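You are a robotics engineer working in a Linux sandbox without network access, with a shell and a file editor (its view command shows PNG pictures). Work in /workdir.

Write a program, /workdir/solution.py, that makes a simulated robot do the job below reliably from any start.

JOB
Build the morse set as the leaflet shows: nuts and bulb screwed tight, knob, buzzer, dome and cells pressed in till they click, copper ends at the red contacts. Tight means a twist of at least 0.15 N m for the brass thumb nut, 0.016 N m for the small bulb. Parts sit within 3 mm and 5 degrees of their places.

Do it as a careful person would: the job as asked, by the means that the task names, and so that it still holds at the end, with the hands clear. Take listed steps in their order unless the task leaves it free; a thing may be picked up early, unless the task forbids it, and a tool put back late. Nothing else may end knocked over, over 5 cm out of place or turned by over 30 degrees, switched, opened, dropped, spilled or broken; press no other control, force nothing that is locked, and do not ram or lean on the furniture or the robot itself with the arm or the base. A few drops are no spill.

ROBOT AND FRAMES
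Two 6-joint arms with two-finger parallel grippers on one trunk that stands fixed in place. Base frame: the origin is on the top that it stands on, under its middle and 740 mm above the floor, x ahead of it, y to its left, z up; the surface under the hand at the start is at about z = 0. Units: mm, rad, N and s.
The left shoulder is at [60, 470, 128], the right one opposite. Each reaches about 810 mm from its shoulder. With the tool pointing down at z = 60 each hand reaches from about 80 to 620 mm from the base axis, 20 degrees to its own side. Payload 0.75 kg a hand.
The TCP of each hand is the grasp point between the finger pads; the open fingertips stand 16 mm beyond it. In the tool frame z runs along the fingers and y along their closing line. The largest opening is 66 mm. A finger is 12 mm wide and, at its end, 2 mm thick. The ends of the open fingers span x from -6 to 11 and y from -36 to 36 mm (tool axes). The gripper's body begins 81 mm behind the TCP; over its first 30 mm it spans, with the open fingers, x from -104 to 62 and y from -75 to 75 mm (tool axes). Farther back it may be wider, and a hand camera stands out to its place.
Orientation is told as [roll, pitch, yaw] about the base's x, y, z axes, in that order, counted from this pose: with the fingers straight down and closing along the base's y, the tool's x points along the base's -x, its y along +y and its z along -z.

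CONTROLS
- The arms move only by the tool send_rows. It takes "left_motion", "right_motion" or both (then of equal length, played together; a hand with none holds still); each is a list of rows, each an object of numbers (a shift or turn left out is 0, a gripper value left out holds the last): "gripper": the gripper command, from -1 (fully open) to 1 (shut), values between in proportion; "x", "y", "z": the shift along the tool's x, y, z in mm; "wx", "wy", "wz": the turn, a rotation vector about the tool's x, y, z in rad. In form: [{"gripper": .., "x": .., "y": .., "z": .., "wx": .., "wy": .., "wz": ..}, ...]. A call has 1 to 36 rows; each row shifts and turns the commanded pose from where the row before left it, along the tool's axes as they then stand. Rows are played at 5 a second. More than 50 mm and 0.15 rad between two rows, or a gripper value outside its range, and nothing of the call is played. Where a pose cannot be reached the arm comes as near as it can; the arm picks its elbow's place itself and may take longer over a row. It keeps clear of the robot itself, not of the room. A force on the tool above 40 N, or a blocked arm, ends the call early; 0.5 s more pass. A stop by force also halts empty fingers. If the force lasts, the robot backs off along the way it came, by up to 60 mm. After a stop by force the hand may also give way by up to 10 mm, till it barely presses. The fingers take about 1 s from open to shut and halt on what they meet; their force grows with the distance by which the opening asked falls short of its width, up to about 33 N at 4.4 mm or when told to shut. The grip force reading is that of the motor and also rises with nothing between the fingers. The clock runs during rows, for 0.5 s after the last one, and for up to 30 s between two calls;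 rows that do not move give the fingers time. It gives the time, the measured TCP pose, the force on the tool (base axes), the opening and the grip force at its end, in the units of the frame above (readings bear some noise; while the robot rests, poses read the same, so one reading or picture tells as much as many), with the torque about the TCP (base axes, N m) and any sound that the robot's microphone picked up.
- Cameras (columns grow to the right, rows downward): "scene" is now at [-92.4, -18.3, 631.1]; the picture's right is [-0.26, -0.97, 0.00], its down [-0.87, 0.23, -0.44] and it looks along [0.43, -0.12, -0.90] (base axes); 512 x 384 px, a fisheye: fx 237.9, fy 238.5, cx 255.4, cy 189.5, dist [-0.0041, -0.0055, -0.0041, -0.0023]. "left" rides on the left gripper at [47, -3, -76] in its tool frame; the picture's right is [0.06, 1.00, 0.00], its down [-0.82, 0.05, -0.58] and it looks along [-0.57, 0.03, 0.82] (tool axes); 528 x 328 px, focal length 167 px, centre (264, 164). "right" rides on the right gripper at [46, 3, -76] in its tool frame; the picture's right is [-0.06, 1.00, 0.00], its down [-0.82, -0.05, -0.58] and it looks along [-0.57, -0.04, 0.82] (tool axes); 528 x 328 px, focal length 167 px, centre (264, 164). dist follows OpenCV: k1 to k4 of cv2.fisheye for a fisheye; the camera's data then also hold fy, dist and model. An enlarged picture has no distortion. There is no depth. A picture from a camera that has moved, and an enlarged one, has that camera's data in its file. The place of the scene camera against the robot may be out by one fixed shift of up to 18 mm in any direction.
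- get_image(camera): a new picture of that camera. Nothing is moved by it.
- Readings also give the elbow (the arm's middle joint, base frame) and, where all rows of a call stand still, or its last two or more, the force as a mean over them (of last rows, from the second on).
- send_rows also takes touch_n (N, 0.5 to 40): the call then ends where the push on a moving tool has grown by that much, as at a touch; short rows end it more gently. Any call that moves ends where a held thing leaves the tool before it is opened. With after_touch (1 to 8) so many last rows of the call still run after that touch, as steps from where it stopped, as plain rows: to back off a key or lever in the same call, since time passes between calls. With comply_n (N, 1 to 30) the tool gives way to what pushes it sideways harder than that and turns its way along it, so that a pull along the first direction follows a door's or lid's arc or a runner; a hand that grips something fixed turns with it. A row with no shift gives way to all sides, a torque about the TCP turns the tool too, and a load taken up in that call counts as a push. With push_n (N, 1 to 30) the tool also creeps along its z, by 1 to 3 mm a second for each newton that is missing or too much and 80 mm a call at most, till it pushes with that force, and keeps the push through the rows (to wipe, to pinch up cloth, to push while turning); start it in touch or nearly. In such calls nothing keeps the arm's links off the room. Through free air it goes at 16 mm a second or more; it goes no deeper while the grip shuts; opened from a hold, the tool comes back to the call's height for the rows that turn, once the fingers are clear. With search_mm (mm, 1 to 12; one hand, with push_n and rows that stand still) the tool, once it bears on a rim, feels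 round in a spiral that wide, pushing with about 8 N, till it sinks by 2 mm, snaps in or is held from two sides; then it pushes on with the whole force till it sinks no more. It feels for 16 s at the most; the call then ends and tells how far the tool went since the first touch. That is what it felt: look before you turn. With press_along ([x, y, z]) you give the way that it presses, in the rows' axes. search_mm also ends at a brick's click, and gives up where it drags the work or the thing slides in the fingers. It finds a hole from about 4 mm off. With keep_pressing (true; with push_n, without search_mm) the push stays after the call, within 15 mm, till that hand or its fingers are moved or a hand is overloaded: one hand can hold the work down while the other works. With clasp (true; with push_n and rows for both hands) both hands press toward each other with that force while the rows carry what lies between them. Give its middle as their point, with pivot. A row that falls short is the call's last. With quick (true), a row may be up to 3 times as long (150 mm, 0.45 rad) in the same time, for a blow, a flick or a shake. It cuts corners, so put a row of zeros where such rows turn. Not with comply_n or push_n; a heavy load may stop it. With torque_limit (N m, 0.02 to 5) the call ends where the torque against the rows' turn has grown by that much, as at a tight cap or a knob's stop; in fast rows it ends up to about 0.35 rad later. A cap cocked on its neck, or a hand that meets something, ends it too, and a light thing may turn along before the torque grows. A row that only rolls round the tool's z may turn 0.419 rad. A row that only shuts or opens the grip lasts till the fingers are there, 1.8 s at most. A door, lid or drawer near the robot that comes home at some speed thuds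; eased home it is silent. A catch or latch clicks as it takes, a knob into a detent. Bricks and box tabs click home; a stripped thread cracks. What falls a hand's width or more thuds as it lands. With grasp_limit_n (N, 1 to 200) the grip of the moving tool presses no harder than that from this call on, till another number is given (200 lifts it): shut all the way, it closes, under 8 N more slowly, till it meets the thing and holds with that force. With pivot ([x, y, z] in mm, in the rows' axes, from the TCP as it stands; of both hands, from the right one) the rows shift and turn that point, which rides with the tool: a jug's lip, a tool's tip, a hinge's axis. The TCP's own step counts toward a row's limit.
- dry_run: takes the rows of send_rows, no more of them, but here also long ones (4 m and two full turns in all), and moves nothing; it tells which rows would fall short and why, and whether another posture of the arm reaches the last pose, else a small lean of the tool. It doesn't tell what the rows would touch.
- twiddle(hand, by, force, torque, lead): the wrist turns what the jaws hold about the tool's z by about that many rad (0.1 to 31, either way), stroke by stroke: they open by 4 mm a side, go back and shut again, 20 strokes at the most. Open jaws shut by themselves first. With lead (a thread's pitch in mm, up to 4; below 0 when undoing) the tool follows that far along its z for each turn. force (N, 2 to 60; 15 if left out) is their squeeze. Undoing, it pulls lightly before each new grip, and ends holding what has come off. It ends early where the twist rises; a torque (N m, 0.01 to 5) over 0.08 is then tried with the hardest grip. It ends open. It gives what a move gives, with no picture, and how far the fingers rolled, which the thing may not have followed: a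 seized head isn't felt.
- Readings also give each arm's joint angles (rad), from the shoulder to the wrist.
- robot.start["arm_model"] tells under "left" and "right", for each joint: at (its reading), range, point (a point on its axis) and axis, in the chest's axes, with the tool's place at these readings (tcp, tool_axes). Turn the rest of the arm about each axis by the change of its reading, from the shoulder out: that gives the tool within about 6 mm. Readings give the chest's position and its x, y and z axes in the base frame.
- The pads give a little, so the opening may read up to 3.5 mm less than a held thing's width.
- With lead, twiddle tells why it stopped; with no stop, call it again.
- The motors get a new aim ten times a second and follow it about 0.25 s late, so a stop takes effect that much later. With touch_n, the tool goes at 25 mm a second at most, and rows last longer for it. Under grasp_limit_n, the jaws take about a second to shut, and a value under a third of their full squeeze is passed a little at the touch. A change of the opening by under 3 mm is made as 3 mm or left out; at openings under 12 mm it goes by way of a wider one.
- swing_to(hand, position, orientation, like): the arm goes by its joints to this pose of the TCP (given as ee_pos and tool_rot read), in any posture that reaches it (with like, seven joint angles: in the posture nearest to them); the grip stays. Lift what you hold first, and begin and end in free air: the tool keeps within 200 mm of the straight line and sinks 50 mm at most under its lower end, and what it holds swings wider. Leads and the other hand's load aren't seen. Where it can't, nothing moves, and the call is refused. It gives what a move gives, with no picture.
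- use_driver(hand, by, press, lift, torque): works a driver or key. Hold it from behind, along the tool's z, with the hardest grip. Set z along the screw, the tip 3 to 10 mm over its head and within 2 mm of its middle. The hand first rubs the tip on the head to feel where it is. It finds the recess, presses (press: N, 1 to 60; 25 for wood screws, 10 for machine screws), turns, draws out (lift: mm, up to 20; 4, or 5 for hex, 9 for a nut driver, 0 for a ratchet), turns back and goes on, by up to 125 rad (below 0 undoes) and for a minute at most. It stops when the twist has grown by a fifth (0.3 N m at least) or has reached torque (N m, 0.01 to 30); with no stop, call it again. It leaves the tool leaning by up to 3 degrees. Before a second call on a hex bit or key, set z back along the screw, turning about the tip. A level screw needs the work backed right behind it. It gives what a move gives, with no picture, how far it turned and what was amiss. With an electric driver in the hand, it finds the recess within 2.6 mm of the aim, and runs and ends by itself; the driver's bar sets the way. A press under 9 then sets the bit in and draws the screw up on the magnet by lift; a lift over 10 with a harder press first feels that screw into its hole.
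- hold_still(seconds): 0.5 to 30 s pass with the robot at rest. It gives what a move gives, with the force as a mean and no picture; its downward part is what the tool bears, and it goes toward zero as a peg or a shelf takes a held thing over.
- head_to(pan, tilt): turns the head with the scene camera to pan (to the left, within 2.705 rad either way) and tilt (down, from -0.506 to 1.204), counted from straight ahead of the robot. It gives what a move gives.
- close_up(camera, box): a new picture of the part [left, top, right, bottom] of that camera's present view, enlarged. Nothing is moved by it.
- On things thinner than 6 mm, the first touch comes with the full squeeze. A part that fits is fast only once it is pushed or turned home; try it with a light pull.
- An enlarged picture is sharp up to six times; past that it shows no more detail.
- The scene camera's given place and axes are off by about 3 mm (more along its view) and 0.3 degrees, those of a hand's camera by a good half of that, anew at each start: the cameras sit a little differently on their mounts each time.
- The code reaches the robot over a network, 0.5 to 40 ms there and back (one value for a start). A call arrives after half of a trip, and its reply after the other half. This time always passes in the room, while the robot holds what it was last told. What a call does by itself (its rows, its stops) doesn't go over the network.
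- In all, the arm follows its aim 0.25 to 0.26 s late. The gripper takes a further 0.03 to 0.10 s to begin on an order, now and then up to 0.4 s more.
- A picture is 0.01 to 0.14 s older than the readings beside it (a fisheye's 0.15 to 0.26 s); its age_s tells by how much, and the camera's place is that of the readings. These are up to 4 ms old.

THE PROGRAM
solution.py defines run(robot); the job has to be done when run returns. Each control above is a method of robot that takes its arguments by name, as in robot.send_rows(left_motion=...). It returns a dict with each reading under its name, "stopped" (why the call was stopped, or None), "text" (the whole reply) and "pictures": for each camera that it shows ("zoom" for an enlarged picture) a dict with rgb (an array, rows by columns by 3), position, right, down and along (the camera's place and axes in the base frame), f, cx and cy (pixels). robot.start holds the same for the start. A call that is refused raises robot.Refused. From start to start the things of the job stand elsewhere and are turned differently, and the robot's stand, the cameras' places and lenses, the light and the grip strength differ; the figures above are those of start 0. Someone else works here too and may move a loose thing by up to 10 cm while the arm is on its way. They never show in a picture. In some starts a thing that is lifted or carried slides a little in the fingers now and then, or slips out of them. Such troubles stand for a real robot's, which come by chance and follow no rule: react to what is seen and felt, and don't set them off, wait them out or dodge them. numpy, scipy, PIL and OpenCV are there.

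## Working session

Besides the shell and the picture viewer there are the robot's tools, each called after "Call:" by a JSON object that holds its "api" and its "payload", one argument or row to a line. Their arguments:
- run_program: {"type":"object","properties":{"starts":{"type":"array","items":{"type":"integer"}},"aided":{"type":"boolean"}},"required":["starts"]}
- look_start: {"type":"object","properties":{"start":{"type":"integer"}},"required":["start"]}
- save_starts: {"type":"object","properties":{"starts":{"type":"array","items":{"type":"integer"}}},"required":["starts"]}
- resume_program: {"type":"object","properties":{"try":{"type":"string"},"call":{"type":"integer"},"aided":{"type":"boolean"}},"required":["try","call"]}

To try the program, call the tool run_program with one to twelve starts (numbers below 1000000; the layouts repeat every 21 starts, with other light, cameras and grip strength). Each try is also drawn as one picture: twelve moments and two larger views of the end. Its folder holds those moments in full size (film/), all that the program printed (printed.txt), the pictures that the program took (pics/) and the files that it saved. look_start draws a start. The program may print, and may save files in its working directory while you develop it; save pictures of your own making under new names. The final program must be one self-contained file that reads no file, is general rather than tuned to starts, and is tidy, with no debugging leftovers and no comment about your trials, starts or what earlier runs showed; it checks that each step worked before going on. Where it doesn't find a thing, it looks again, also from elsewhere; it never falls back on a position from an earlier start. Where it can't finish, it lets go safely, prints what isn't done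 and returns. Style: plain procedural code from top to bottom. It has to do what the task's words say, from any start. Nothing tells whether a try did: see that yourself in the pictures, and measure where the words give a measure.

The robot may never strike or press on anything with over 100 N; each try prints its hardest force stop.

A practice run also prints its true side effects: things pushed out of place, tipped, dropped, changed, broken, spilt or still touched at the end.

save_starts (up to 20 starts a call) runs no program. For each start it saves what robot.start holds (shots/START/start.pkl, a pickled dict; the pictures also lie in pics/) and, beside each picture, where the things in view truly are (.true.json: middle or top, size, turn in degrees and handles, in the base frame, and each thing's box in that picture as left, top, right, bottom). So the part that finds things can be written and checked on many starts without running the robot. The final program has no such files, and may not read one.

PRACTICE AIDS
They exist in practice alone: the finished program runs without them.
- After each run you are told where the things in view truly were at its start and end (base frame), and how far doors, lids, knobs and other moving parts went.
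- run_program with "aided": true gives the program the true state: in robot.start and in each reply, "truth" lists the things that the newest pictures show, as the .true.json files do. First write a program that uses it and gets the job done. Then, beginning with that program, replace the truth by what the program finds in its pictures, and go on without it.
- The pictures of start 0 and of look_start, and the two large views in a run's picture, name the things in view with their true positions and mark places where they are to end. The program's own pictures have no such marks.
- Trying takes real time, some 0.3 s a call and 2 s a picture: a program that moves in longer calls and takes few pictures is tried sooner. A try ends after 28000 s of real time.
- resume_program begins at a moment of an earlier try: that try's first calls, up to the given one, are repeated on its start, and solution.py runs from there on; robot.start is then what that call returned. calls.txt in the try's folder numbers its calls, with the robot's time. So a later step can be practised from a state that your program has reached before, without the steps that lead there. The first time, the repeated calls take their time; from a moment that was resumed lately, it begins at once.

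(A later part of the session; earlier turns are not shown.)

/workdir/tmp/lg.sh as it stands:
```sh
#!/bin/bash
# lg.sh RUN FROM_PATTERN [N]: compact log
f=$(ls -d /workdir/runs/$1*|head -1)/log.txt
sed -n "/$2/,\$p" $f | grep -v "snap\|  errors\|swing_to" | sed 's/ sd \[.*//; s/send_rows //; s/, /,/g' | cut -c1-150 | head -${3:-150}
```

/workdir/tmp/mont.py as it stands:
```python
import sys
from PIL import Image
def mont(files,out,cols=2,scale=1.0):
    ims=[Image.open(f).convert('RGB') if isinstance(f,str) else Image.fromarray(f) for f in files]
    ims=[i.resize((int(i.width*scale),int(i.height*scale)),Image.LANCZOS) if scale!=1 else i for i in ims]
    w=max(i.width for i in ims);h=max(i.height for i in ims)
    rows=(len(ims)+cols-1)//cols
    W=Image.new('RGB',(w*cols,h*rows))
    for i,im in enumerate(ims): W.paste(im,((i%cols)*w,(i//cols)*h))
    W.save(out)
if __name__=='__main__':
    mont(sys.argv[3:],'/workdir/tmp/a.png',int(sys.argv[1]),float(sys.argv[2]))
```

View /workdir/tmp/a.png

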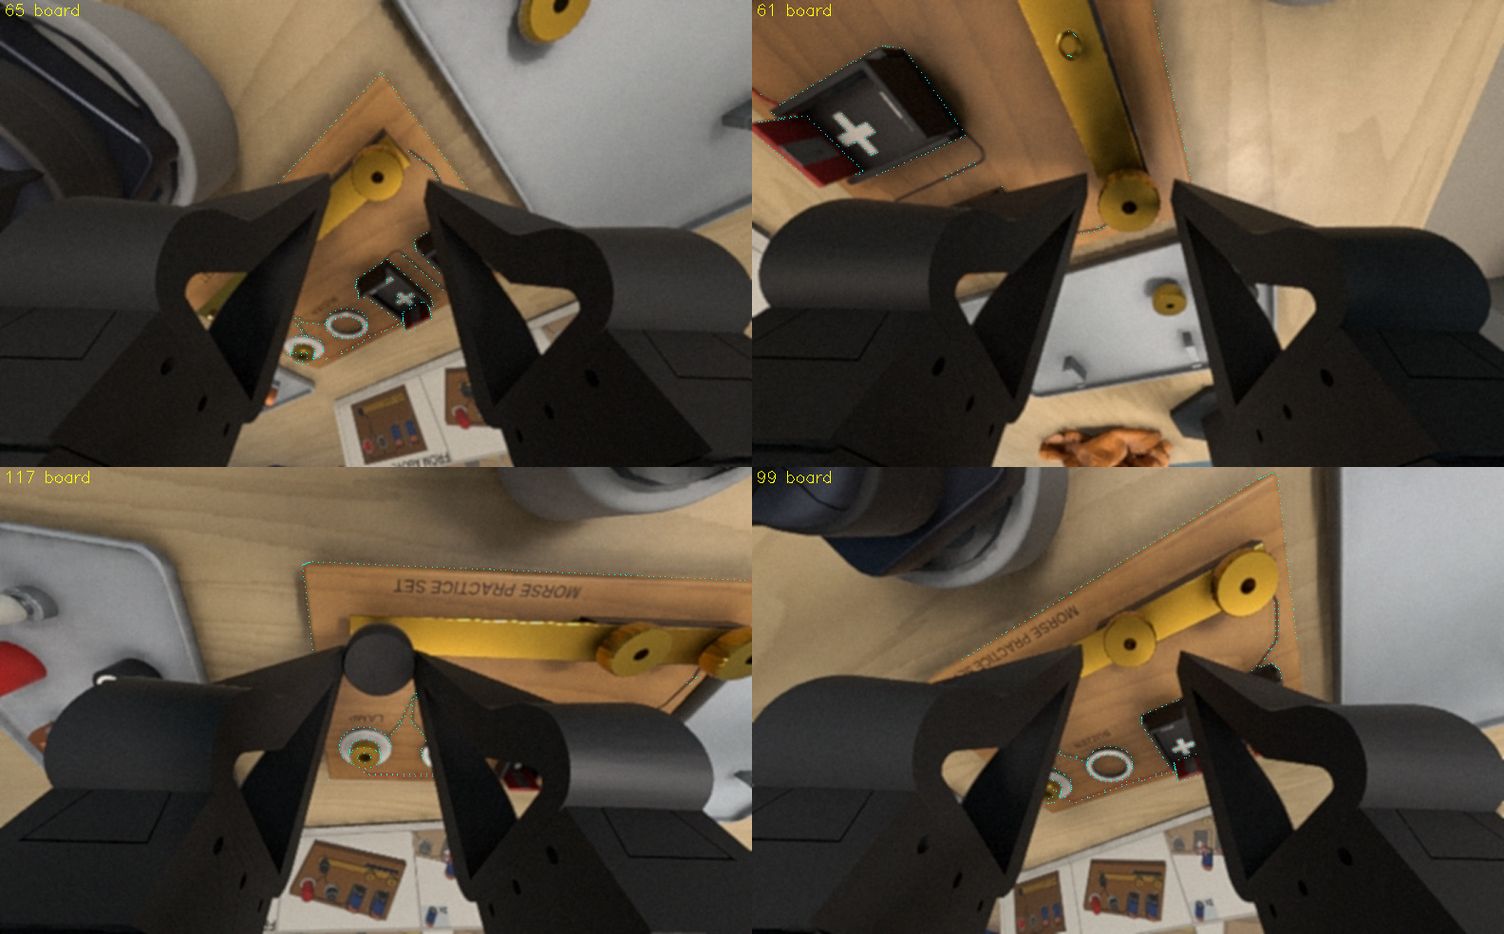

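```bash
cd /workdir; tmp/lg.sh 043_start0 'STEP strip' 22; grep "scene" runs/043_start0/log.txt | grep -v snap | tail -11; grep "STEP\|fitted\|off seat\|TROUBLE\|PLAN\|reach" runs/043_start4/log.txt | awk '/fitted/{l=$0; next} /STEP/{print l} {print}' | sed 's/, /,/g' | cut -c1-170
```

```text
STEP strip call 58 time 101.3 11.3
PLAN strip left direct [-0.04,-87.67]
   #63 l 30  t 109.5 [163.72,262.91,79.52] w 65.8 F [-1.5,-0.4,-1.0]
strip 0.886 [2.88,5.37,-0.87,0.01,0.14,0.47]
   #65 l 13  t 112.8 [165.31,267.76,46.8] w 39.8 F [-3.0,5.8,-1.5]
strip 0.944 [-0.26,0.18,0.04,0.01,0.17,-0.15]
   #67 l 16  t 116.7 [163.78,267.9,25.48] w 39.8 F [2.0,-3.5,-3.0]
  error [-0.62,-0.06,0.47]
  error [-0.62,-0.06,0.47]
   #68 l 2  t 117.7 [163.78,268.0,25.58] w 39.8 F [1.3,-4.3,-3.0]
   #69 l 3 {'grasp_limit_n': 200} t 119.2 [163.88,267.9,25.78] w 19.0 F [1.9,-5.2,-0.1]
   #70 l 21  t 124.0 [163.38,268.21,74.83] w 19.0 F [-1.9,4.1,-1.8]
   #73 l 31  t 127.3 [152.47,184.83,75.5] w 0.0 F [-1.3,2.1,-1.7] stopped in row 8 (left hand): the held thing left the tool; the commanded pose is no
TROUBLE strip stopped in row 8 (left hand): the held thing left the tool; the commanded pose is now the measured one call 74
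   #79 l 20  t 135.0 [289.34,479.17,229.05] w 0.0 F [-1.8,-0.7,-2.2]
scene board 0.785 [175.28,-47.29,9.32] -87.929
scene buzzer 0.867 [150.01,-249.14,3.62] -1.317
scene knob 0.852 [61.42,186.43,3.88] 0.202
scene dome 0.784 [149.84,-328.94,2.83] 3.381
scene strip 0.771 [148.83,220.32,14.41] -6.067
scene cell 0.737 [224.04,-322.72,16.99] 179.575
scene bulb 0.71 [104.46,-288.38,3.81] 0.535
scene nut 0.566 [105.82, 185.98, 4.04] 0.429
scene board 0.777 [175.32, -47.3, 9.23] -87.93
scene knob 0.869 [187.09, 46.76, 18.05] 0.092
scene buzzer 0.867 [150.06, -249.15, 3.63] -1.598
scene dome 0.786 [149.25, -328.45, 3.64] -1.275
scene strip 0.77 [148.88, 220.36, 14.41] -6.06
scene cell 0.742 [224.12, -322.77, 16.98] 179.661
scene bulb 0.714 [104.46, -288.35, 3.78] 0.697
scene cell 0.686 [223.58, -252.96, 16.97] 0.011
scene nut 0.596 [105.9, 186.04, 4.06] 0.454
scene nut 0.571 [152.33, 186.4, 4.1] 0.252

STEP spacer call 2 time 0.8 1.5
PLAN spacer left direct [1.02,86.05]
  off seat [1.31,0.82,31.78,0.29,-0.14,0.32]
  off seat [0.25,-0.96,24.67,-0.12,0.01,0.01]
  off seat [-0.28,-0.27,-0.04,0.16,0.07,-0.06]
  fitted [-0.56,-0.18,-0.71,0.41,-0.5,-0.02]
STEP strip call 56 time 96.7 11.2
PLAN strip left direct [1.0,-93.45]
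  off seat [0.43,-0.26,20.61,0.17,0.04,0.14]
  off seat [-0.51,-0.57,14.01,0.09,0.01,0.08]
  off seat [1.31,0.01,-0.67,0.11,0.03,-0.16]
  fitted [-0.13,0.05,-1.57,-0.08,0.77,-0.17]
STEP nut 1 call 86 time 143.1 11.2
PLAN nut 1 left direct [0.0,60.0]
  off seat [1.16,1.12,18.99,0.05,0.87,-0.33]
  off seat [-1.59,-0.55,13.65,-0.22,0.42,-0.04]
  off seat [0.85,-0.16,4.9,0.02,0.14,-0.27]
  fitted [-0.57,0.8,0.47,1.06,0.17,0.0]
STEP nut 2 call 212 time 351.6 11.2
PLAN nut 2 left direct [0.0,60.0]
  off seat [0.37,-1.09,18.55,0.04,0.22,-0.14]
  off seat [-0.27,0.21,11.93,-0.2,0.23,-0.11]
  off seat [0.16,-0.41,5.49,-0.11,0.21,0.17]
  fitted [-0.05,0.58,0.21,0.71,0.12,-0.07]
STEP knob call 324 time 526.5 11.2
PLAN knob left direct [0.0,0.0]
  off seat [0.07,-1.02,25.16,-0.21,-0.33,-0.18]
  off seat [-0.4,0.64,12.93,0.18,-0.37,0.06]
  off seat [0.6,1.97,17.42,0.18,-4.57,0.03]
  off seat [-1.11,-0.55,15.62,-0.07,-0.12,-0.19]
  off seat [-1.09,-0.32,1.1,-0.23,-0.01,0.12]
  fitted [-1.85,-0.47,-0.16,0.46,-0.63,0.07]
STEP buzzer call 361 time 579.2 11.2
PLAN buzzer right direct [0.0,0.0]
  off seat [0.51,0.22,19.21,0.07,-0.02,-0.01]
  off seat [-0.3,-0.7,13.04,-0.0,0.24,-0.0]
  off seat [-0.11,0.47,1.84,0.0,0.22,-0.02]
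  fitted [-0.06,-0.01,0.71,-0.05,0.49,0.23]
STEP bulb call 409 time 588.4 661.7
PLAN bulb right direct [0.0,60.0]
  off seat [0.5,0.72,21.21,0.01,0.09,0.33]
  off seat [0.57,-0.44,14.46,-0.2,0.02,0.0]
  off seat [-0.44,-0.0,7.09,-0.02,0.02,-0.0]
  fitted [-0.19,-0.37,0.98,-0.58,0.51,0.03]
STEP dome call 490 time 588.4 798.0
PLAN dome right direct [0.0,0.0]
   #498 r send_rows 13  t 812.5 [153.91,-331.32,67.4] w 45.9 F [0.4,1.9,4.9] right hand out of reach,approached as far as the arm can: row 9 (row 9: the arm would meet th
TROUBLE dome the arm could not get there call 499
PLAN dome right direct [60.0,0.0]
  off seat [-3.08,1.63,40.61,-0.2,3.39,-0.38]
  off seat [-0.05,1.31,36.45,0.11,0.17,-0.23]
  off seat [0.12,-0.4,1.37,0.03,-0.4,0.02]
  fitted [-0.35,0.03,0.9,-0.23,-0.13,-0.01]
STEP cell 1 call 544 time 813.9 883.3
PLAN cell 1 right direct [1.22,-6.08]
  off seat [-1.26,1.2,36.94,0.75,-0.04,0.13]
  off seat [0.44,-0.63,22.66,-0.3,0.02,0.1]
  off seat [-0.89,-0.37,8.73,0.15,-0.23,0.4]
  fitted [0.81,-0.2,-1.62,-0.06,-1.93,-0.02]
STEP cell 2 call 574 time 813.9 931.4
PLAN cell 2 right direct [1.04,173.51]
  off seat [-0.54,-1.92,29.58,-0.17,-0.8,0.36]
  off seat [0.82,0.26,23.63,0.22,-0.74,0.36]
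  off seat [0.03,-0.78,9.06,0.08,-0.18,-0.11]
```

```bash
cd /workdir; ls runs/043_start0/snap | tail -3; python tmp/mont.py 2 1 $(grep "snap.*scene" runs/043_start0/log.txt | tail -3 | head -1 | awk '{printf "runs/043_start0/snap/%03d.jpg",$2}') $(grep "snap.*strip" runs/043_start0/log.txt | tail -1 | awk '{printf "runs/043_start0/snap/%03d.jpg",$2}')
```

```text
034.jpg
035.jpg
036.jpg
```

View /workdir/tmp/a.png

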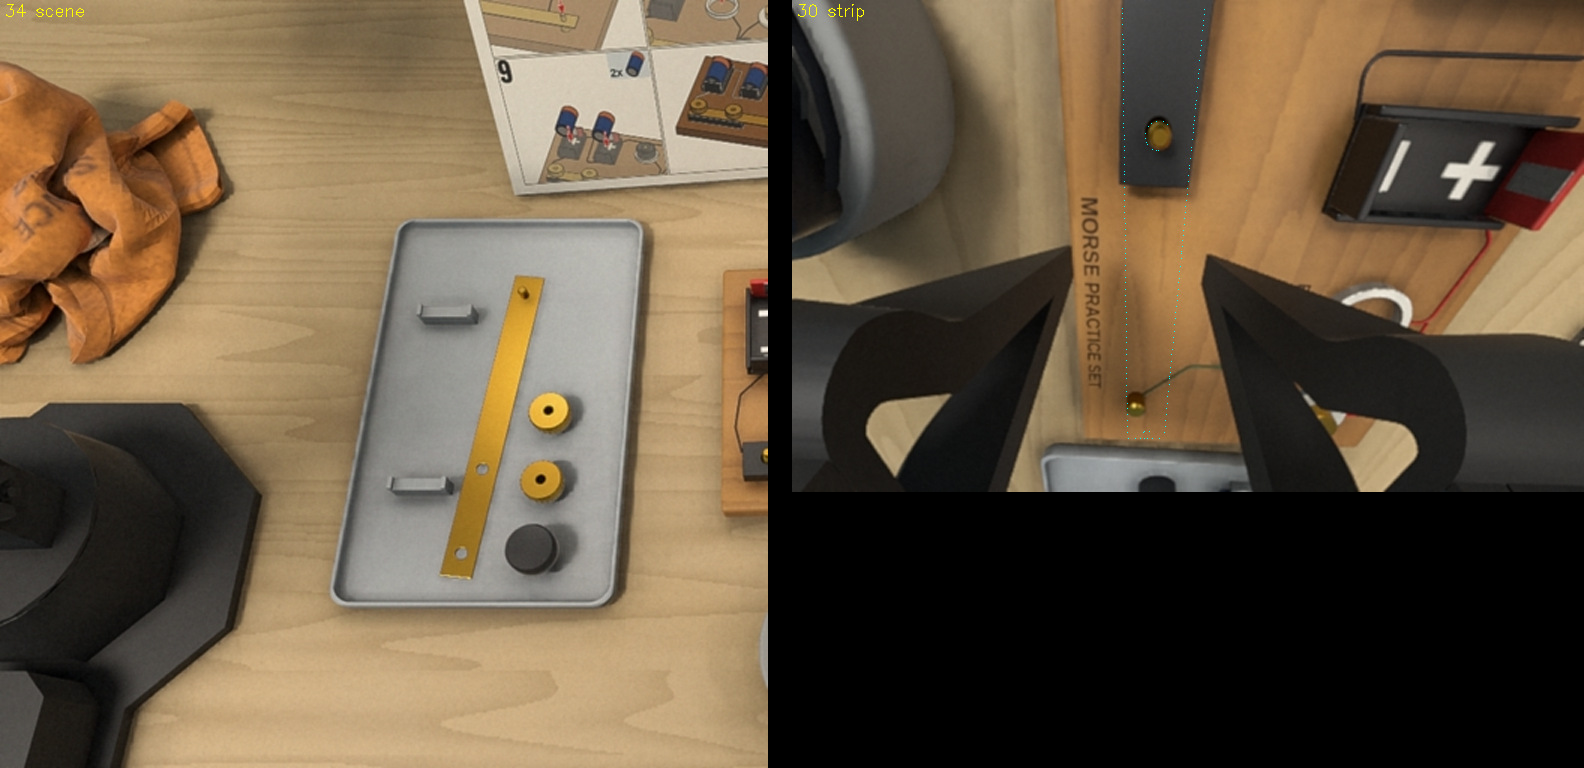

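```bash
cd /workdir; wc -l dev/*.py; cat dev/head.txt
```

```text
   289 dev/arm.py
    54 dev/ba.py
    46 dev/ba2.py
    27 dev/boardp.py
    18 dev/build.py
    20 dev/dbg.py
    93 dev/exp.py
   175 dev/find.py
   440 dev/job.py
    40 dev/kin.py
   116 dev/plan.py
    12 dev/plot.py
   150 dev/see.py
   100 dev/shapes.py
    20 dev/t1.py
    36 dev/t10.py
    49 dev/t11.py
    11 dev/t2.py
    25 dev/t3.py
    28 dev/t4.py
    16 dev/t5.py
    15 dev/t6.py
     8 dev/t7.py
    30 dev/t8.py
    22 dev/t9.py
   270 dev/vis.py
    41 dev/x0.py
  2151 total
"""Builds the morse set in the leaflet's order.

The head's camera finds the board and the parts; the hands' cameras measure them closely by fitting edge models.
Every part is picked up, sighted over its seat, lowered, pressed or screwed home, and checked."""
```

```bash
cd /workdir; cat dev/vis.py dev/shapes.py
```

```text
import numpy as np
import cv2
from scipy.spatial import ConvexHull
from scipy.spatial.transform import Rotation


# ---------------------------------------------------------------- poses

def pose(position=(0, 0, 0), rotation=None):
    T = np.eye(4)
    T[:3, 3] = position
    if rotation is not None:
        T[:3, :3] = rotation if np.ndim(rotation) == 2 else Rotation.from_rotvec(rotation).as_matrix()
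    return T


def inverse(T):
    return pose(-T[:3, :3].T @ T[:3, 3], T[:3, :3].T)


def apply(T, points):
    return np.asarray(points, float) @ T[:3, :3].T + T[:3, 3]


def nudged(T, step):
    """The pose after a shift and a turn (six numbers) along its own axes."""
    return T @ pose(step[:3], step[3:])


def gap(A, B):
    """The step that takes pose A to pose B."""
    D = inverse(A) @ B
    return np.r_[D[:3, 3], Rotation.from_matrix(D[:3, :3]).as_rotvec()]


def carried(T):
    """Turns a small step of one frame into the step of a frame that is fixed to it at T."""
    back = T[:3, :3].T
    return np.block([[back, back @ np.cross(np.eye(3), T[:3, 3]).T], [np.zeros((3, 3)), back]])


def unit(v):
    v = np.asarray(v, float)
    return v / np.maximum(np.linalg.norm(v, axis=-1, keepdims=True), 1e-12)


def camera_pose(picture):
    axes = np.column_stack([picture['right'], picture['down'], picture['along']])
    return pose(picture['position'], Rotation.from_matrix(axes).as_matrix())


# ---------------------------------------------------------------- shapes made of convex solids

COLOURS = {'wood': (178, 127, 72), 'table': (168, 148, 108), 'grey': (152, 154, 153), 'brass': (180, 136, 36),
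           'dark': (55, 54, 52), 'black': (15, 15, 15), 'white': (220, 214, 202), 'red': (168, 35, 31),
           'green': (55, 95, 52), 'blue': (44, 70, 126), 'copper': (160, 94, 54), 'glass': (210, 204, 186),
           'any': (0, 0, 0)}
MATERIALS = list(COLOURS)
PALETTE = np.array(list(COLOURS.values()), float)
ANY, BRASS, DARK, BLACK, GLASS = (MATERIALS.index(name) for name in ('any', 'brass', 'dark', 'black', 'glass'))


def solid(material, corners, trust=1.0, creases=False):
    """A convex solid with its faces and with points all along its edges."""
    corners = np.asarray(corners, float)
    hull = ConvexHull(corners)
    planes = hull.equations
    pairs = [(a, b) for a in range(len(planes)) for b in hull.neighbors[a]
             if a < b and planes[a, :3] @ planes[b, :3] < 1 - 1e-7]
    ends = np.array([sorted(set(hull.simplices[a]) & set(hull.simplices[b])) for a, b in pairs])
    order = np.lexsort(ends.T)
    ends, pairs = ends[order], np.array(pairs)[order]
    start, span = corners[ends[:, 0]], corners[ends[:, 1]] - corners[ends[:, 0]]
    count = np.ceil(np.linalg.norm(span, axis=1) / 0.937).astype(int)
    edge = np.repeat(np.arange(len(ends)), count)
    part = np.concatenate([(np.arange(n) + 0.5) / n for n in count])
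    normals = planes[pairs[edge]][:, :, :3]
    middle = (corners.min(0) + corners.max(0)) / 2
    return {'material': MATERIALS.index(material), 'trust': trust, 'planes': np.unique(planes.round(6), axis=0),
            'middle': middle, 'radius': np.linalg.norm(corners - middle, axis=1).max(), 'corners': corners,
            'points': start[edge] + part[:, None] * span[edge], 'tangents': unit(span)[edge], 'normals': normals,
            'sharp': creases & ((normals[:, 0] * normals[:, 1]).sum(1) < 0.75)}


def box(material, xs, ys, zs, **options):
    return solid(material, [(x, y, z) for x in xs for y in ys for z in zs], **options)


def lathe(material, profile, at=(0, 0), sides=40, **options):
    """A turned solid about an upright axis; the profile lists (radius, height)."""
    turn = np.arange(sides) * 2 * np.pi / sides
    grow = 2 / (1 + np.cos(np.pi / sides))
    return solid(material, [(at[0] + grow * r * np.cos(a), at[1] + grow * r * np.sin(a), z)
                            for r, z in profile for a in turn], **options)


def disc(material, radius, z, at=(0, 0), **options):
    return lathe(material, [(radius, z - 0.02), (radius, z + 0.02)], at, **options)


def wire(material, path, z, radius):
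    solids = []
    for a, b in zip(path, path[1:]):
        side = unit([a[1] - b[1], b[0] - a[0], 0])
        ring = [radius * (np.cos(t) * side + (0, 0, np.sin(t))) for t in np.arange(8) * np.pi / 4]
        solids.append(solid(material, [np.r_[end, z] + r for end in (a, b) for r in ring]))
    return solids


def cast_rays(bodies, rays):
    """For rays from the camera: depth, material and solid of the first hit among (shape, pose) pairs."""
    depth = np.full(len(rays), np.inf)
    material = np.full(len(rays), ANY)
    owner = np.full(len(rays), -1)
    for shape, T in bodies:
        eye, way = inverse(T)[:3, 3], rays @ T[:3, :3]
        heading = unit(way)
        for s in shape:
            to = s['middle'] - eye
            near = np.flatnonzero(to @ to - (heading @ to) ** 2 < s['radius'] ** 2)
            if not len(near):
                continue
            slope = way[near] @ s['planes'][:, :3].T
            slope[np.abs(slope) < 1e-12] = 1e-12
            t = -(s['planes'][:, :3] @ eye + s['planes'][:, 3]) / slope
            enter, leave = np.where(slope < 0, t, 0).max(1), np.where(slope > 0, t, np.inf).min(1)
            hit = (enter < leave) & (enter < depth[near])
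            depth[near[hit]], material[near[hit]], owner[near[hit]] = enter[hit], s['material'], id(s)
    return depth, material, owner


# ---------------------------------------------------------------- fitting a shape to pictures

def project(picture, points):
    return picture['f'] * points[..., :2] / np.maximum(points[..., 2:], 1e-6) + (picture['cx'], picture['cy'])


def rays_at(picture, pixels):
    flat = (np.asarray(pixels, float) - (picture['cx'], picture['cy'])) / picture['f']
    return np.concatenate([flat, np.ones_like(flat[..., :1])], -1)


def colours_at(picture, pixels):
    if 'smooth' not in picture:
        picture['smooth'] = cv2.GaussianBlur(picture['rgb'].astype(np.float32), (0, 0), 0.6)
    return cv2.remap(picture['smooth'], (pixels - 0.5).astype(np.float32), None, cv2.INTER_LINEAR,
                     borderMode=cv2.BORDER_REPLICATE)


def contrast(a, b):
    """The step from colour a to colour b, as brightness and two hues, whatever the light."""
    return (b - a) / (a + b + 30) @ np.array([[0.33, 1, -0.5], [0.34, 0, 1], [0.33, -1, -0.5]], np.float32)


def outline(picture, shape, T, others=(), spacing=4.0):
    """Points on the shape's edges that this picture should show, with the colour step across each."""
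    eye = inverse(T)[:3, 3]
    chosen = []
    for number, s in enumerate(shape):
        if s['trust'] > 0:
            facing = np.einsum('nij,nj->ni', s['normals'], eye - s['points']) > 0
            keep = np.flatnonzero((facing[:, 0] != facing[:, 1]) | (s['sharp'] & facing[:, 0]))
            chosen.append(np.column_stack([s['points'][keep], s['tangents'][keep],
                                           np.tile((number, s['trust']), (len(keep), 1)), keep]))
    chosen = np.concatenate(chosen)
    seen = apply(T, chosen[:, :3])
    pixels = project(picture, seen)
    along = project(picture, seen + 0.1 * chosen[:, 3:6] @ T[:3, :3].T) - pixels
    size = picture['rgb'].shape[1::-1]
    keep = np.flatnonzero((seen[:, 2] > 15) & (pixels > 4).all(1) & (pixels < np.subtract(size, 4)).all(1)
                          & (np.linalg.norm(along, axis=1) > 0.02 * picture['f'] / np.abs(seen[:, 2])))
    across = unit(along)[:, ::-1] * (1, -1)
    cells = np.column_stack([pixels // (spacing, spacing) , chosen[:, 6], chosen[:, 2] // 1.5])[keep]
    keep = keep[np.unique(cells, axis=0, return_index=True)[1]]
    chosen, seen, pixels, across = chosen[keep], seen[keep], pixels[keep], across[keep]
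    reach = np.maximum(1.0, 0.25 * picture['f'] / seen[:, 2:]) * across
    rays = rays_at(picture, np.concatenate([pixels - reach, pixels + reach, pixels]))
    depth, material, owner = (v.reshape(3, -1) for v in cast_rays([(shape, T), *others], rays))
    own = owner[:2] == np.array([id(s) for s in shape])[chosen[:, 6].astype(int)]
    alike = material[0] == material[1]
    keep = own.any(0) & (depth[2] > seen[:, 2] - 1.0) & (own.all(0) | ~alike)
    step = contrast(PALETTE[material[0]], PALETTE[material[1]])
    step[(material[:2] == BRASS).any(0), 0] *= 0.4
    step[alike | np.isin(material[:2], (ANY, GLASS)).any(0)] = 0
    return {'points': chosen[keep, :3], 'pixels': pixels[keep], 'across': across[keep], 'step': unit(step[keep]),
            'trust': chosen[keep, 7] * np.where(alike[keep], 0.5, 1), 'solid': chosen[keep, 6].astype(int),
            'index': chosen[keep, 8].astype(int), 'depth': seen[keep, 2]}


def edge_strength(change, step):
    expected = step.any(-1)
    return np.where(expected, (change * step).sum(-1), np.linalg.norm(change, axis=-1))


def find_edges(picture, marks, reach):
    """For each outline point: how far across the picture's edge lies (pixels), and how clear it is."""
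    offsets = np.arange(-np.ceil(reach) - 3, np.ceil(reach) + 3.1, 0.5)
    line = marks['pixels'][:, None] + offsets[:, None] * marks['across'][:, None]
    side = marks['across'][:, None, ::-1] * (1, -1)
    profile = sum(colours_at(picture, line + k * side) for k in (-1, 0, 1)) / 3
    before, after = profile[:, :-4], profile[:, 4:]
    strength = edge_strength(contrast(before, after), marks['step'][:, None])
    steep = strength * (before + after + 30).mean(-1)
    offsets = offsets[2:-2]
    peak = (steep[:, 1:-1] >= steep[:, :-2]) & (steep[:, 1:-1] > steep[:, 2:])
    merit = peak * np.tanh(strength[:, 1:-1] / 0.25) * np.exp(-0.7 * (offsets[1:-1] / reach) ** 2)
    best, row = merit.argmax(1) + 1, np.arange(len(merit))
    low, mid, high = (steep[row, best + k] for k in (-1, 0, 1))
    shift = offsets[best] + 0.25 * np.clip((high - low) / np.maximum(2 * mid - low - high, 1e-6), -1, 1)
    return shift, np.clip((strength[row, best] - 0.025) / 0.08, 0, 1) * (merit.max(1) > 0)


def edge_slopes(picture, marks, T):
    """How each outline point moves across its edge for each of the six steps of the pose."""
    seen = apply(T, marks['points'])
    lean = -(marks['across'] * seen[:, :2]).sum(1) / seen[:, 2]
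    pull = (np.column_stack([marks['across'], lean]) * picture['f'] / seen[:, 2:]) @ T[:3, :3]
    return np.column_stack([pull, np.cross(marks['points'], pull)])


def fit_shape(pictures, shape, guess, spread, others=(), reaches=(4, 2, 1, 0.6, 0.6), start=None):
    """Fits a shape's pose in the camera's frame to pictures from one place.

    spread is the covariance of the guess; reaches are the search widths in mm.
    Gives the pose, the share of its outline that was found, and the fit's information matrix."""
    T = guess if start is None else start
    prior = np.linalg.inv(spread)
    share, information = 0.0, np.zeros((6, 6))
    for reach in reaches:
        slopes, shifts, weights, noise, width, trust = [], [], [], [], [], []
        for picture in pictures:
            marks = outline(picture, shape, T, others)
            if len(marks['points']):
                scale = picture['f'] / marks['depth']
                pixels = max(1.5, reach * np.median(scale))
                shift, clear = find_edges(picture, marks, pixels)
                slopes.append(edge_slopes(picture, marks, T))
                shifts.append(shift)
                weights.append(clear * marks['trust'])
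                trust.append(marks['trust'])
                noise.append(np.hypot(0.45, 0.12 * scale))
                width.append(np.full(len(shift), pixels))
        if not slopes:
            return T, 0.0, information
        J, shift, weight, noise, width, trust = map(np.concatenate, (slopes, shifts, weights, noise, width, trust))
        step, offset = np.zeros(6), gap(guess, T)
        for soften in (1.0, 0.7, 0.5, 0.35, 0.25, 0.2):
            scale = np.maximum(noise, soften * width)
            w = weight / (1 + ((shift - J @ step) / scale) ** 2) ** 2 / (2 * np.maximum(noise, 0.1 * width)) ** 2
            information = J.T @ (w[:, None] * J)
            step = np.linalg.solve(information + prior, J.T @ (w * shift) - prior @ offset)
        share = ((weight > 0.3 * trust) * trust * (np.abs(shift - J @ step) < 2.2 * noise)).sum() / trust.sum()
        T = nudged(T, step)
    return T, share, information


def slide_shape(picture, shape, T, reach, others=(), stride=1.5):
    """The pose after the shift across the view, of up to reach pixels, that fits best; and its score."""
    marks = outline(picture, shape, T, others)
    if len(marks['points']) < 8:
        return T, 0.0
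    some = np.linspace(0, len(marks['points']) - 1, min(250, len(marks['points']))).astype(int)
    grid = np.arange(-reach, reach + 0.1, stride)
    shifts = np.stack(np.meshgrid(grid, grid), -1).reshape(-1, 2)
    at, across = marks['pixels'][some, None] + shifts, 1.3 * stride * marks['across'][some, None]
    change = contrast(colours_at(picture, at - across), colours_at(picture, at + across))
    score = marks['trust'][some] @ np.tanh(edge_strength(change, marks['step'][some, None]) / 0.2)
    middle = marks['pixels'][some].mean(0)
    turn = np.cross(unit(rays_at(picture, middle)), unit(rays_at(picture, middle + shifts[score.argmax()])))
    return pose(rotation=turn) @ T, score.max() / marks['trust'][some].sum()
from vis import *

# ---------------------------------------------------------------- the kit (mm; the board's x runs right, y ahead)

BOARD_TOP, TRAY_FLOOR, STRIP_REST = 18.0, 4.0, 16.0
STUDS = [(-95, -55), (-40, -55)]
POST, RING, SOCKET = (85, -55), (28, 40), (92, 40)
HOLDERS = [(-92, 35), (-34, 35)]


def board_shape():
    top = BOARD_TOP
    shape = [box('wood', (-124.2, 124.2), (-84.15, 84.15), (0, top - 0.5), trust=0.3),
             box('wood', (-123.2, 123.2), (-83.2, 83.2), (1, top), trust=0),
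             lathe('brass', [(4.86, top), (4.86, 26.8), (4.06, 27.6)], POST, 20),
             lathe('white', [(18.9, top), (18.9, 24.05)], RING), disc('any', 15.32, 24.05, RING),
             lathe('white', [(19.87, top), (19.87, 21.8)], SOCKET),
             lathe('brass', [(11.55, 21.8), (11.55, 30.3)], SOCKET, creases=True), disc('any', 5.08, 30.3, SOCKET)]
    shape += [lathe('brass', [(2.87, top), (2.87, 36.85), (2.07, 37.65)], stud, 20) for stud in STUDS]
    for x, y in HOLDERS:
        floor, paint = 21.25, (21.25, 21.35)
        shape += [box('dark', (x - 16.3, x + 16.3), (y - 28.75, y + 28.75), (top, floor), trust=0.5),
                  box('white', (x - 8.57, x + 8.57), (y + 11.35, y + 15.55), paint),
                  box('white', (x - 2.1, x + 2.1), (y + 4.88, y + 22.02), paint),
                  box('white', (x - 7.37, x + 7.37), (y - 14.65, y - 10.9), paint)]
        for side, end in ((-1, 'dark'), (1, 'red')):
            shape += [box('dark', (x + side * 13.65, x + side * 16.38), (y - 28.65, y + 28.65), (floor, 28.4), trust=0.5),
                      box(end, (x - 12.6, x + 12.6), (y + side * 25.9, y + side * 28.8), (floor, 38.8), trust=0.5)]
    for material, path in [('dark', [(-98, 6), (-113, -8), (-116, -30), (-112, -47)]),
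                           ('dark', [(-63.9, 62), (-62.2, 9)]),
                           ('red', [(-9, 73.9), (24, 72.2)]), ('red', [(29, 72), (88, 73.9)]),
                           ('red', [(28, 60), (27.9, 69)]), ('red', [(92, 61), (91.9, 70)]),
                           ('green', [(43.5, 29.4), (58, 12), (60, -30), (81.5, -51.5)]),
                           ('green', [(75.4, 29), (66, 12), (61, -6.1)])]:
        shape += wire(material, path, top + 0.78, 0.72)
    return shape


def finger_shape(opening):
    """Both fingers in the tool's frame: the wedges that are fitted, and their roots, which only hide things."""
    wedge = [(x, y, 16) for x in (-1.1, 8.9) for y in (-0.08, 1.4)] + [(x, y, -24) for x in (-15.6, 17) for y in (4, 18.8)]
    root = [(x, y, z) for x, z, inner, outer in [(-17, -24, 4, 19), (18, -24, 4, 19), (-29, -52, 6, 27), (25, -36, 5, 26),
                                                 (32, -48, 5, 25), (32, -58, 5, 25), (20, -74, 6, 25), (-20, -74, 6, 25)]
            for y in (inner, outer)]
    return [solid(material, (np.array(corners) + (0, opening / 2, 0)) * (1, side, 1), trust=trust)
            for side in (-1, 1) for material, corners, trust in (('dark', wedge, 1), ('any', root, 0))]


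def lying(material, profile, **options):
    """A turned solid about the x axis; the profile lists (radius, x)."""
    return solid(material, [(x, r * np.cos(a), r * np.sin(a)) for r, x in profile for a in np.arange(40) * np.pi / 20],
                 **options)


BARE_BOARD = board_shape()
BOARD = BARE_BOARD + [box('table', (-135, 135), (-95, 95), (-1, 0), trust=0)]
GRIPPER_BODY = [box('any', (-104, 62), (-75, 75), (-130, -81), trust=0)]
ROBOT_FEET = [((60, 470), 105), ((60, -470), 105), ((0, 0), 45)]
LEAFLET = [solid('any', [(x, y, z) for x, z in ((0, 0), (134, 265), (193, 0)) for y in (-210, 210)], trust=0)]
LEAFLET_FOOT = [box('grey', (0, 24), (-210, 210), (0, 1)), box('table', (-14, 0), (-210, 210), (0, 1))]
SHAPES = {
    'spacer': [box('dark', (-42.35, 42.35), (-10.95, 10.95), (0, 11.9), creases=True)]
              + [disc('black', 3.65, 11.9, (x, 0), sides=24) for x in (-27.5, 27.5)],
    'strip': [box('brass', (-104.8, 104.8), (-9.7, 9.7), (0.3, 1)),
              lathe('brass', [(2.7, 1), (2.7, 9.4), (2.1, 10)], (90, 0), 20, creases=True)]
             + [disc('any', 3.68, 1, (x, 0), sides=24, trust=3) for x in (-90, -35)],
    'nut': [lathe('brass', [(12.25, 4.5), (12.22, 14.5)], creases=True), disc('black', 2.95, 14.5, sides=24),
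            lathe('brass', [(5.5, 0), (5.5, 4.5)], sides=12, trust=0)],
    'knob': [lathe('dark', [(9.85, 0), (9.85, 8)]), lathe('dark', [(12.6, 8), (14.85, 11.8), (14.85, 19.6), (13.5, 21.4)])],
    'buzzer': [lathe('dark', [(14.92, 0), (14.92, 18.5), (13.75, 19.6)]), disc('white', 11.03, 19.6),
               disc('dark', 9.4, 19.63), disc('brass', 3.2, 19.66, sides=20)],
    'bulb': [lathe('glass', [(6.55, 14), (6.55, 26.3), (6, 27.5), (3, 30)], sides=24),
             disc('any', 3.05, 30, sides=24, trust=0.4),
             lathe('glass', [(2, 0), (4.7, 2.2), (4.7, 14)], sides=24, trust=0.3)],
    'dome': [lathe('red', [(14.66, 0), (14.66, 28.3), (13.6, 32.3), (10.9, 35.2), (6, 37.5), (2, 38)])],
    'cell': [lying('blue', [(12.2, -24.4), (12.88, -23.7), (12.88, 10.7)]),
             lying('copper', [(12.88, 10.7), (12.88, 22.35), (12.2, 23.05)]),
             lying('grey', [(3.3, 23.05), (3.3, 25.2)], trust=0.3)]}


# Where each part belongs on the board, in the leaflet's order.
SEATS = {'spacer': pose((-67.5, -55, BOARD_TOP)), 'strip': pose((-5, -55, 30)),
         'nut 1': pose((*STUDS[0], 31)), 'nut 2': pose((*STUDS[1], 31)), 'knob': pose((*POST, 31)),
         'buzzer': pose((*RING, BOARD_TOP)), 'bulb': pose((*SOCKET, 21.8)), 'dome': pose((*SOCKET, 21.8)),
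         'cell 1': pose((*HOLDERS[0], 34.1), (0, 0, np.pi / 2)), 'cell 2': pose((*HOLDERS[1], 34.1), (0, 0, np.pi / 2))}

# rest: its height in the tray; alike: in how many turns it looks the same; turn step: of the search for it (degrees);
# tips, along: where the fingertips take it; aside: from the hand's roll axis; open, width, squeeze: the fingers;
# entry, stop: how far above its seat it first meets the board, and where it comes to bear; fix: what makes it fast.
COLUMNS = ('rest', 'alike', 'turn step', 'tips', 'along', 'aside', 'open', 'width', 'squeeze', 'entry', 'stop', 'fix')
PARTS = {sort: dict(zip(COLUMNS, values)) for sort, values in {
    'spacer': (4, 2, 10, 3, 0, 3.5, 44, 20.8, 200, 19.7, 0, None),
    'strip': (16, 1, 3, -7, -6, 3.5, 40, 18.9, 200, 7.7, 0, None),
    'nut': (4, 12, 360, 6.5, 0, 1.5, 40, 24.1, 200, 6.7, 5.5, 'screw'),
    'knob': (4, 12, 360, 12.5, 0, 3, 46, 28.5, 200, 9, 2, 'press'),
    'buzzer': (4, 12, 360, 9, 0, 3, 46, 28.5, 200, 6, 1.5, 'press'),
    'bulb': (4, 12, 360, 18, 0, 1.5, 30, 12.2, 13, 8.5, 5.5, 'screw'),
    'dome': (4, 12, 360, 18, 0, 3, 46, 28.2, 200, 30, 2, 'press'),
    'cell': (17, 1, 15, -3, 0, 2.5, 42, 24.5, 200, 17.6, 8.5, 'press')}.items()}
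NUT_TWIST, BULB_TWIST = 0.26, 0.07  # the wrist's twist (N m), its own friction included, that shows them to be tight
```

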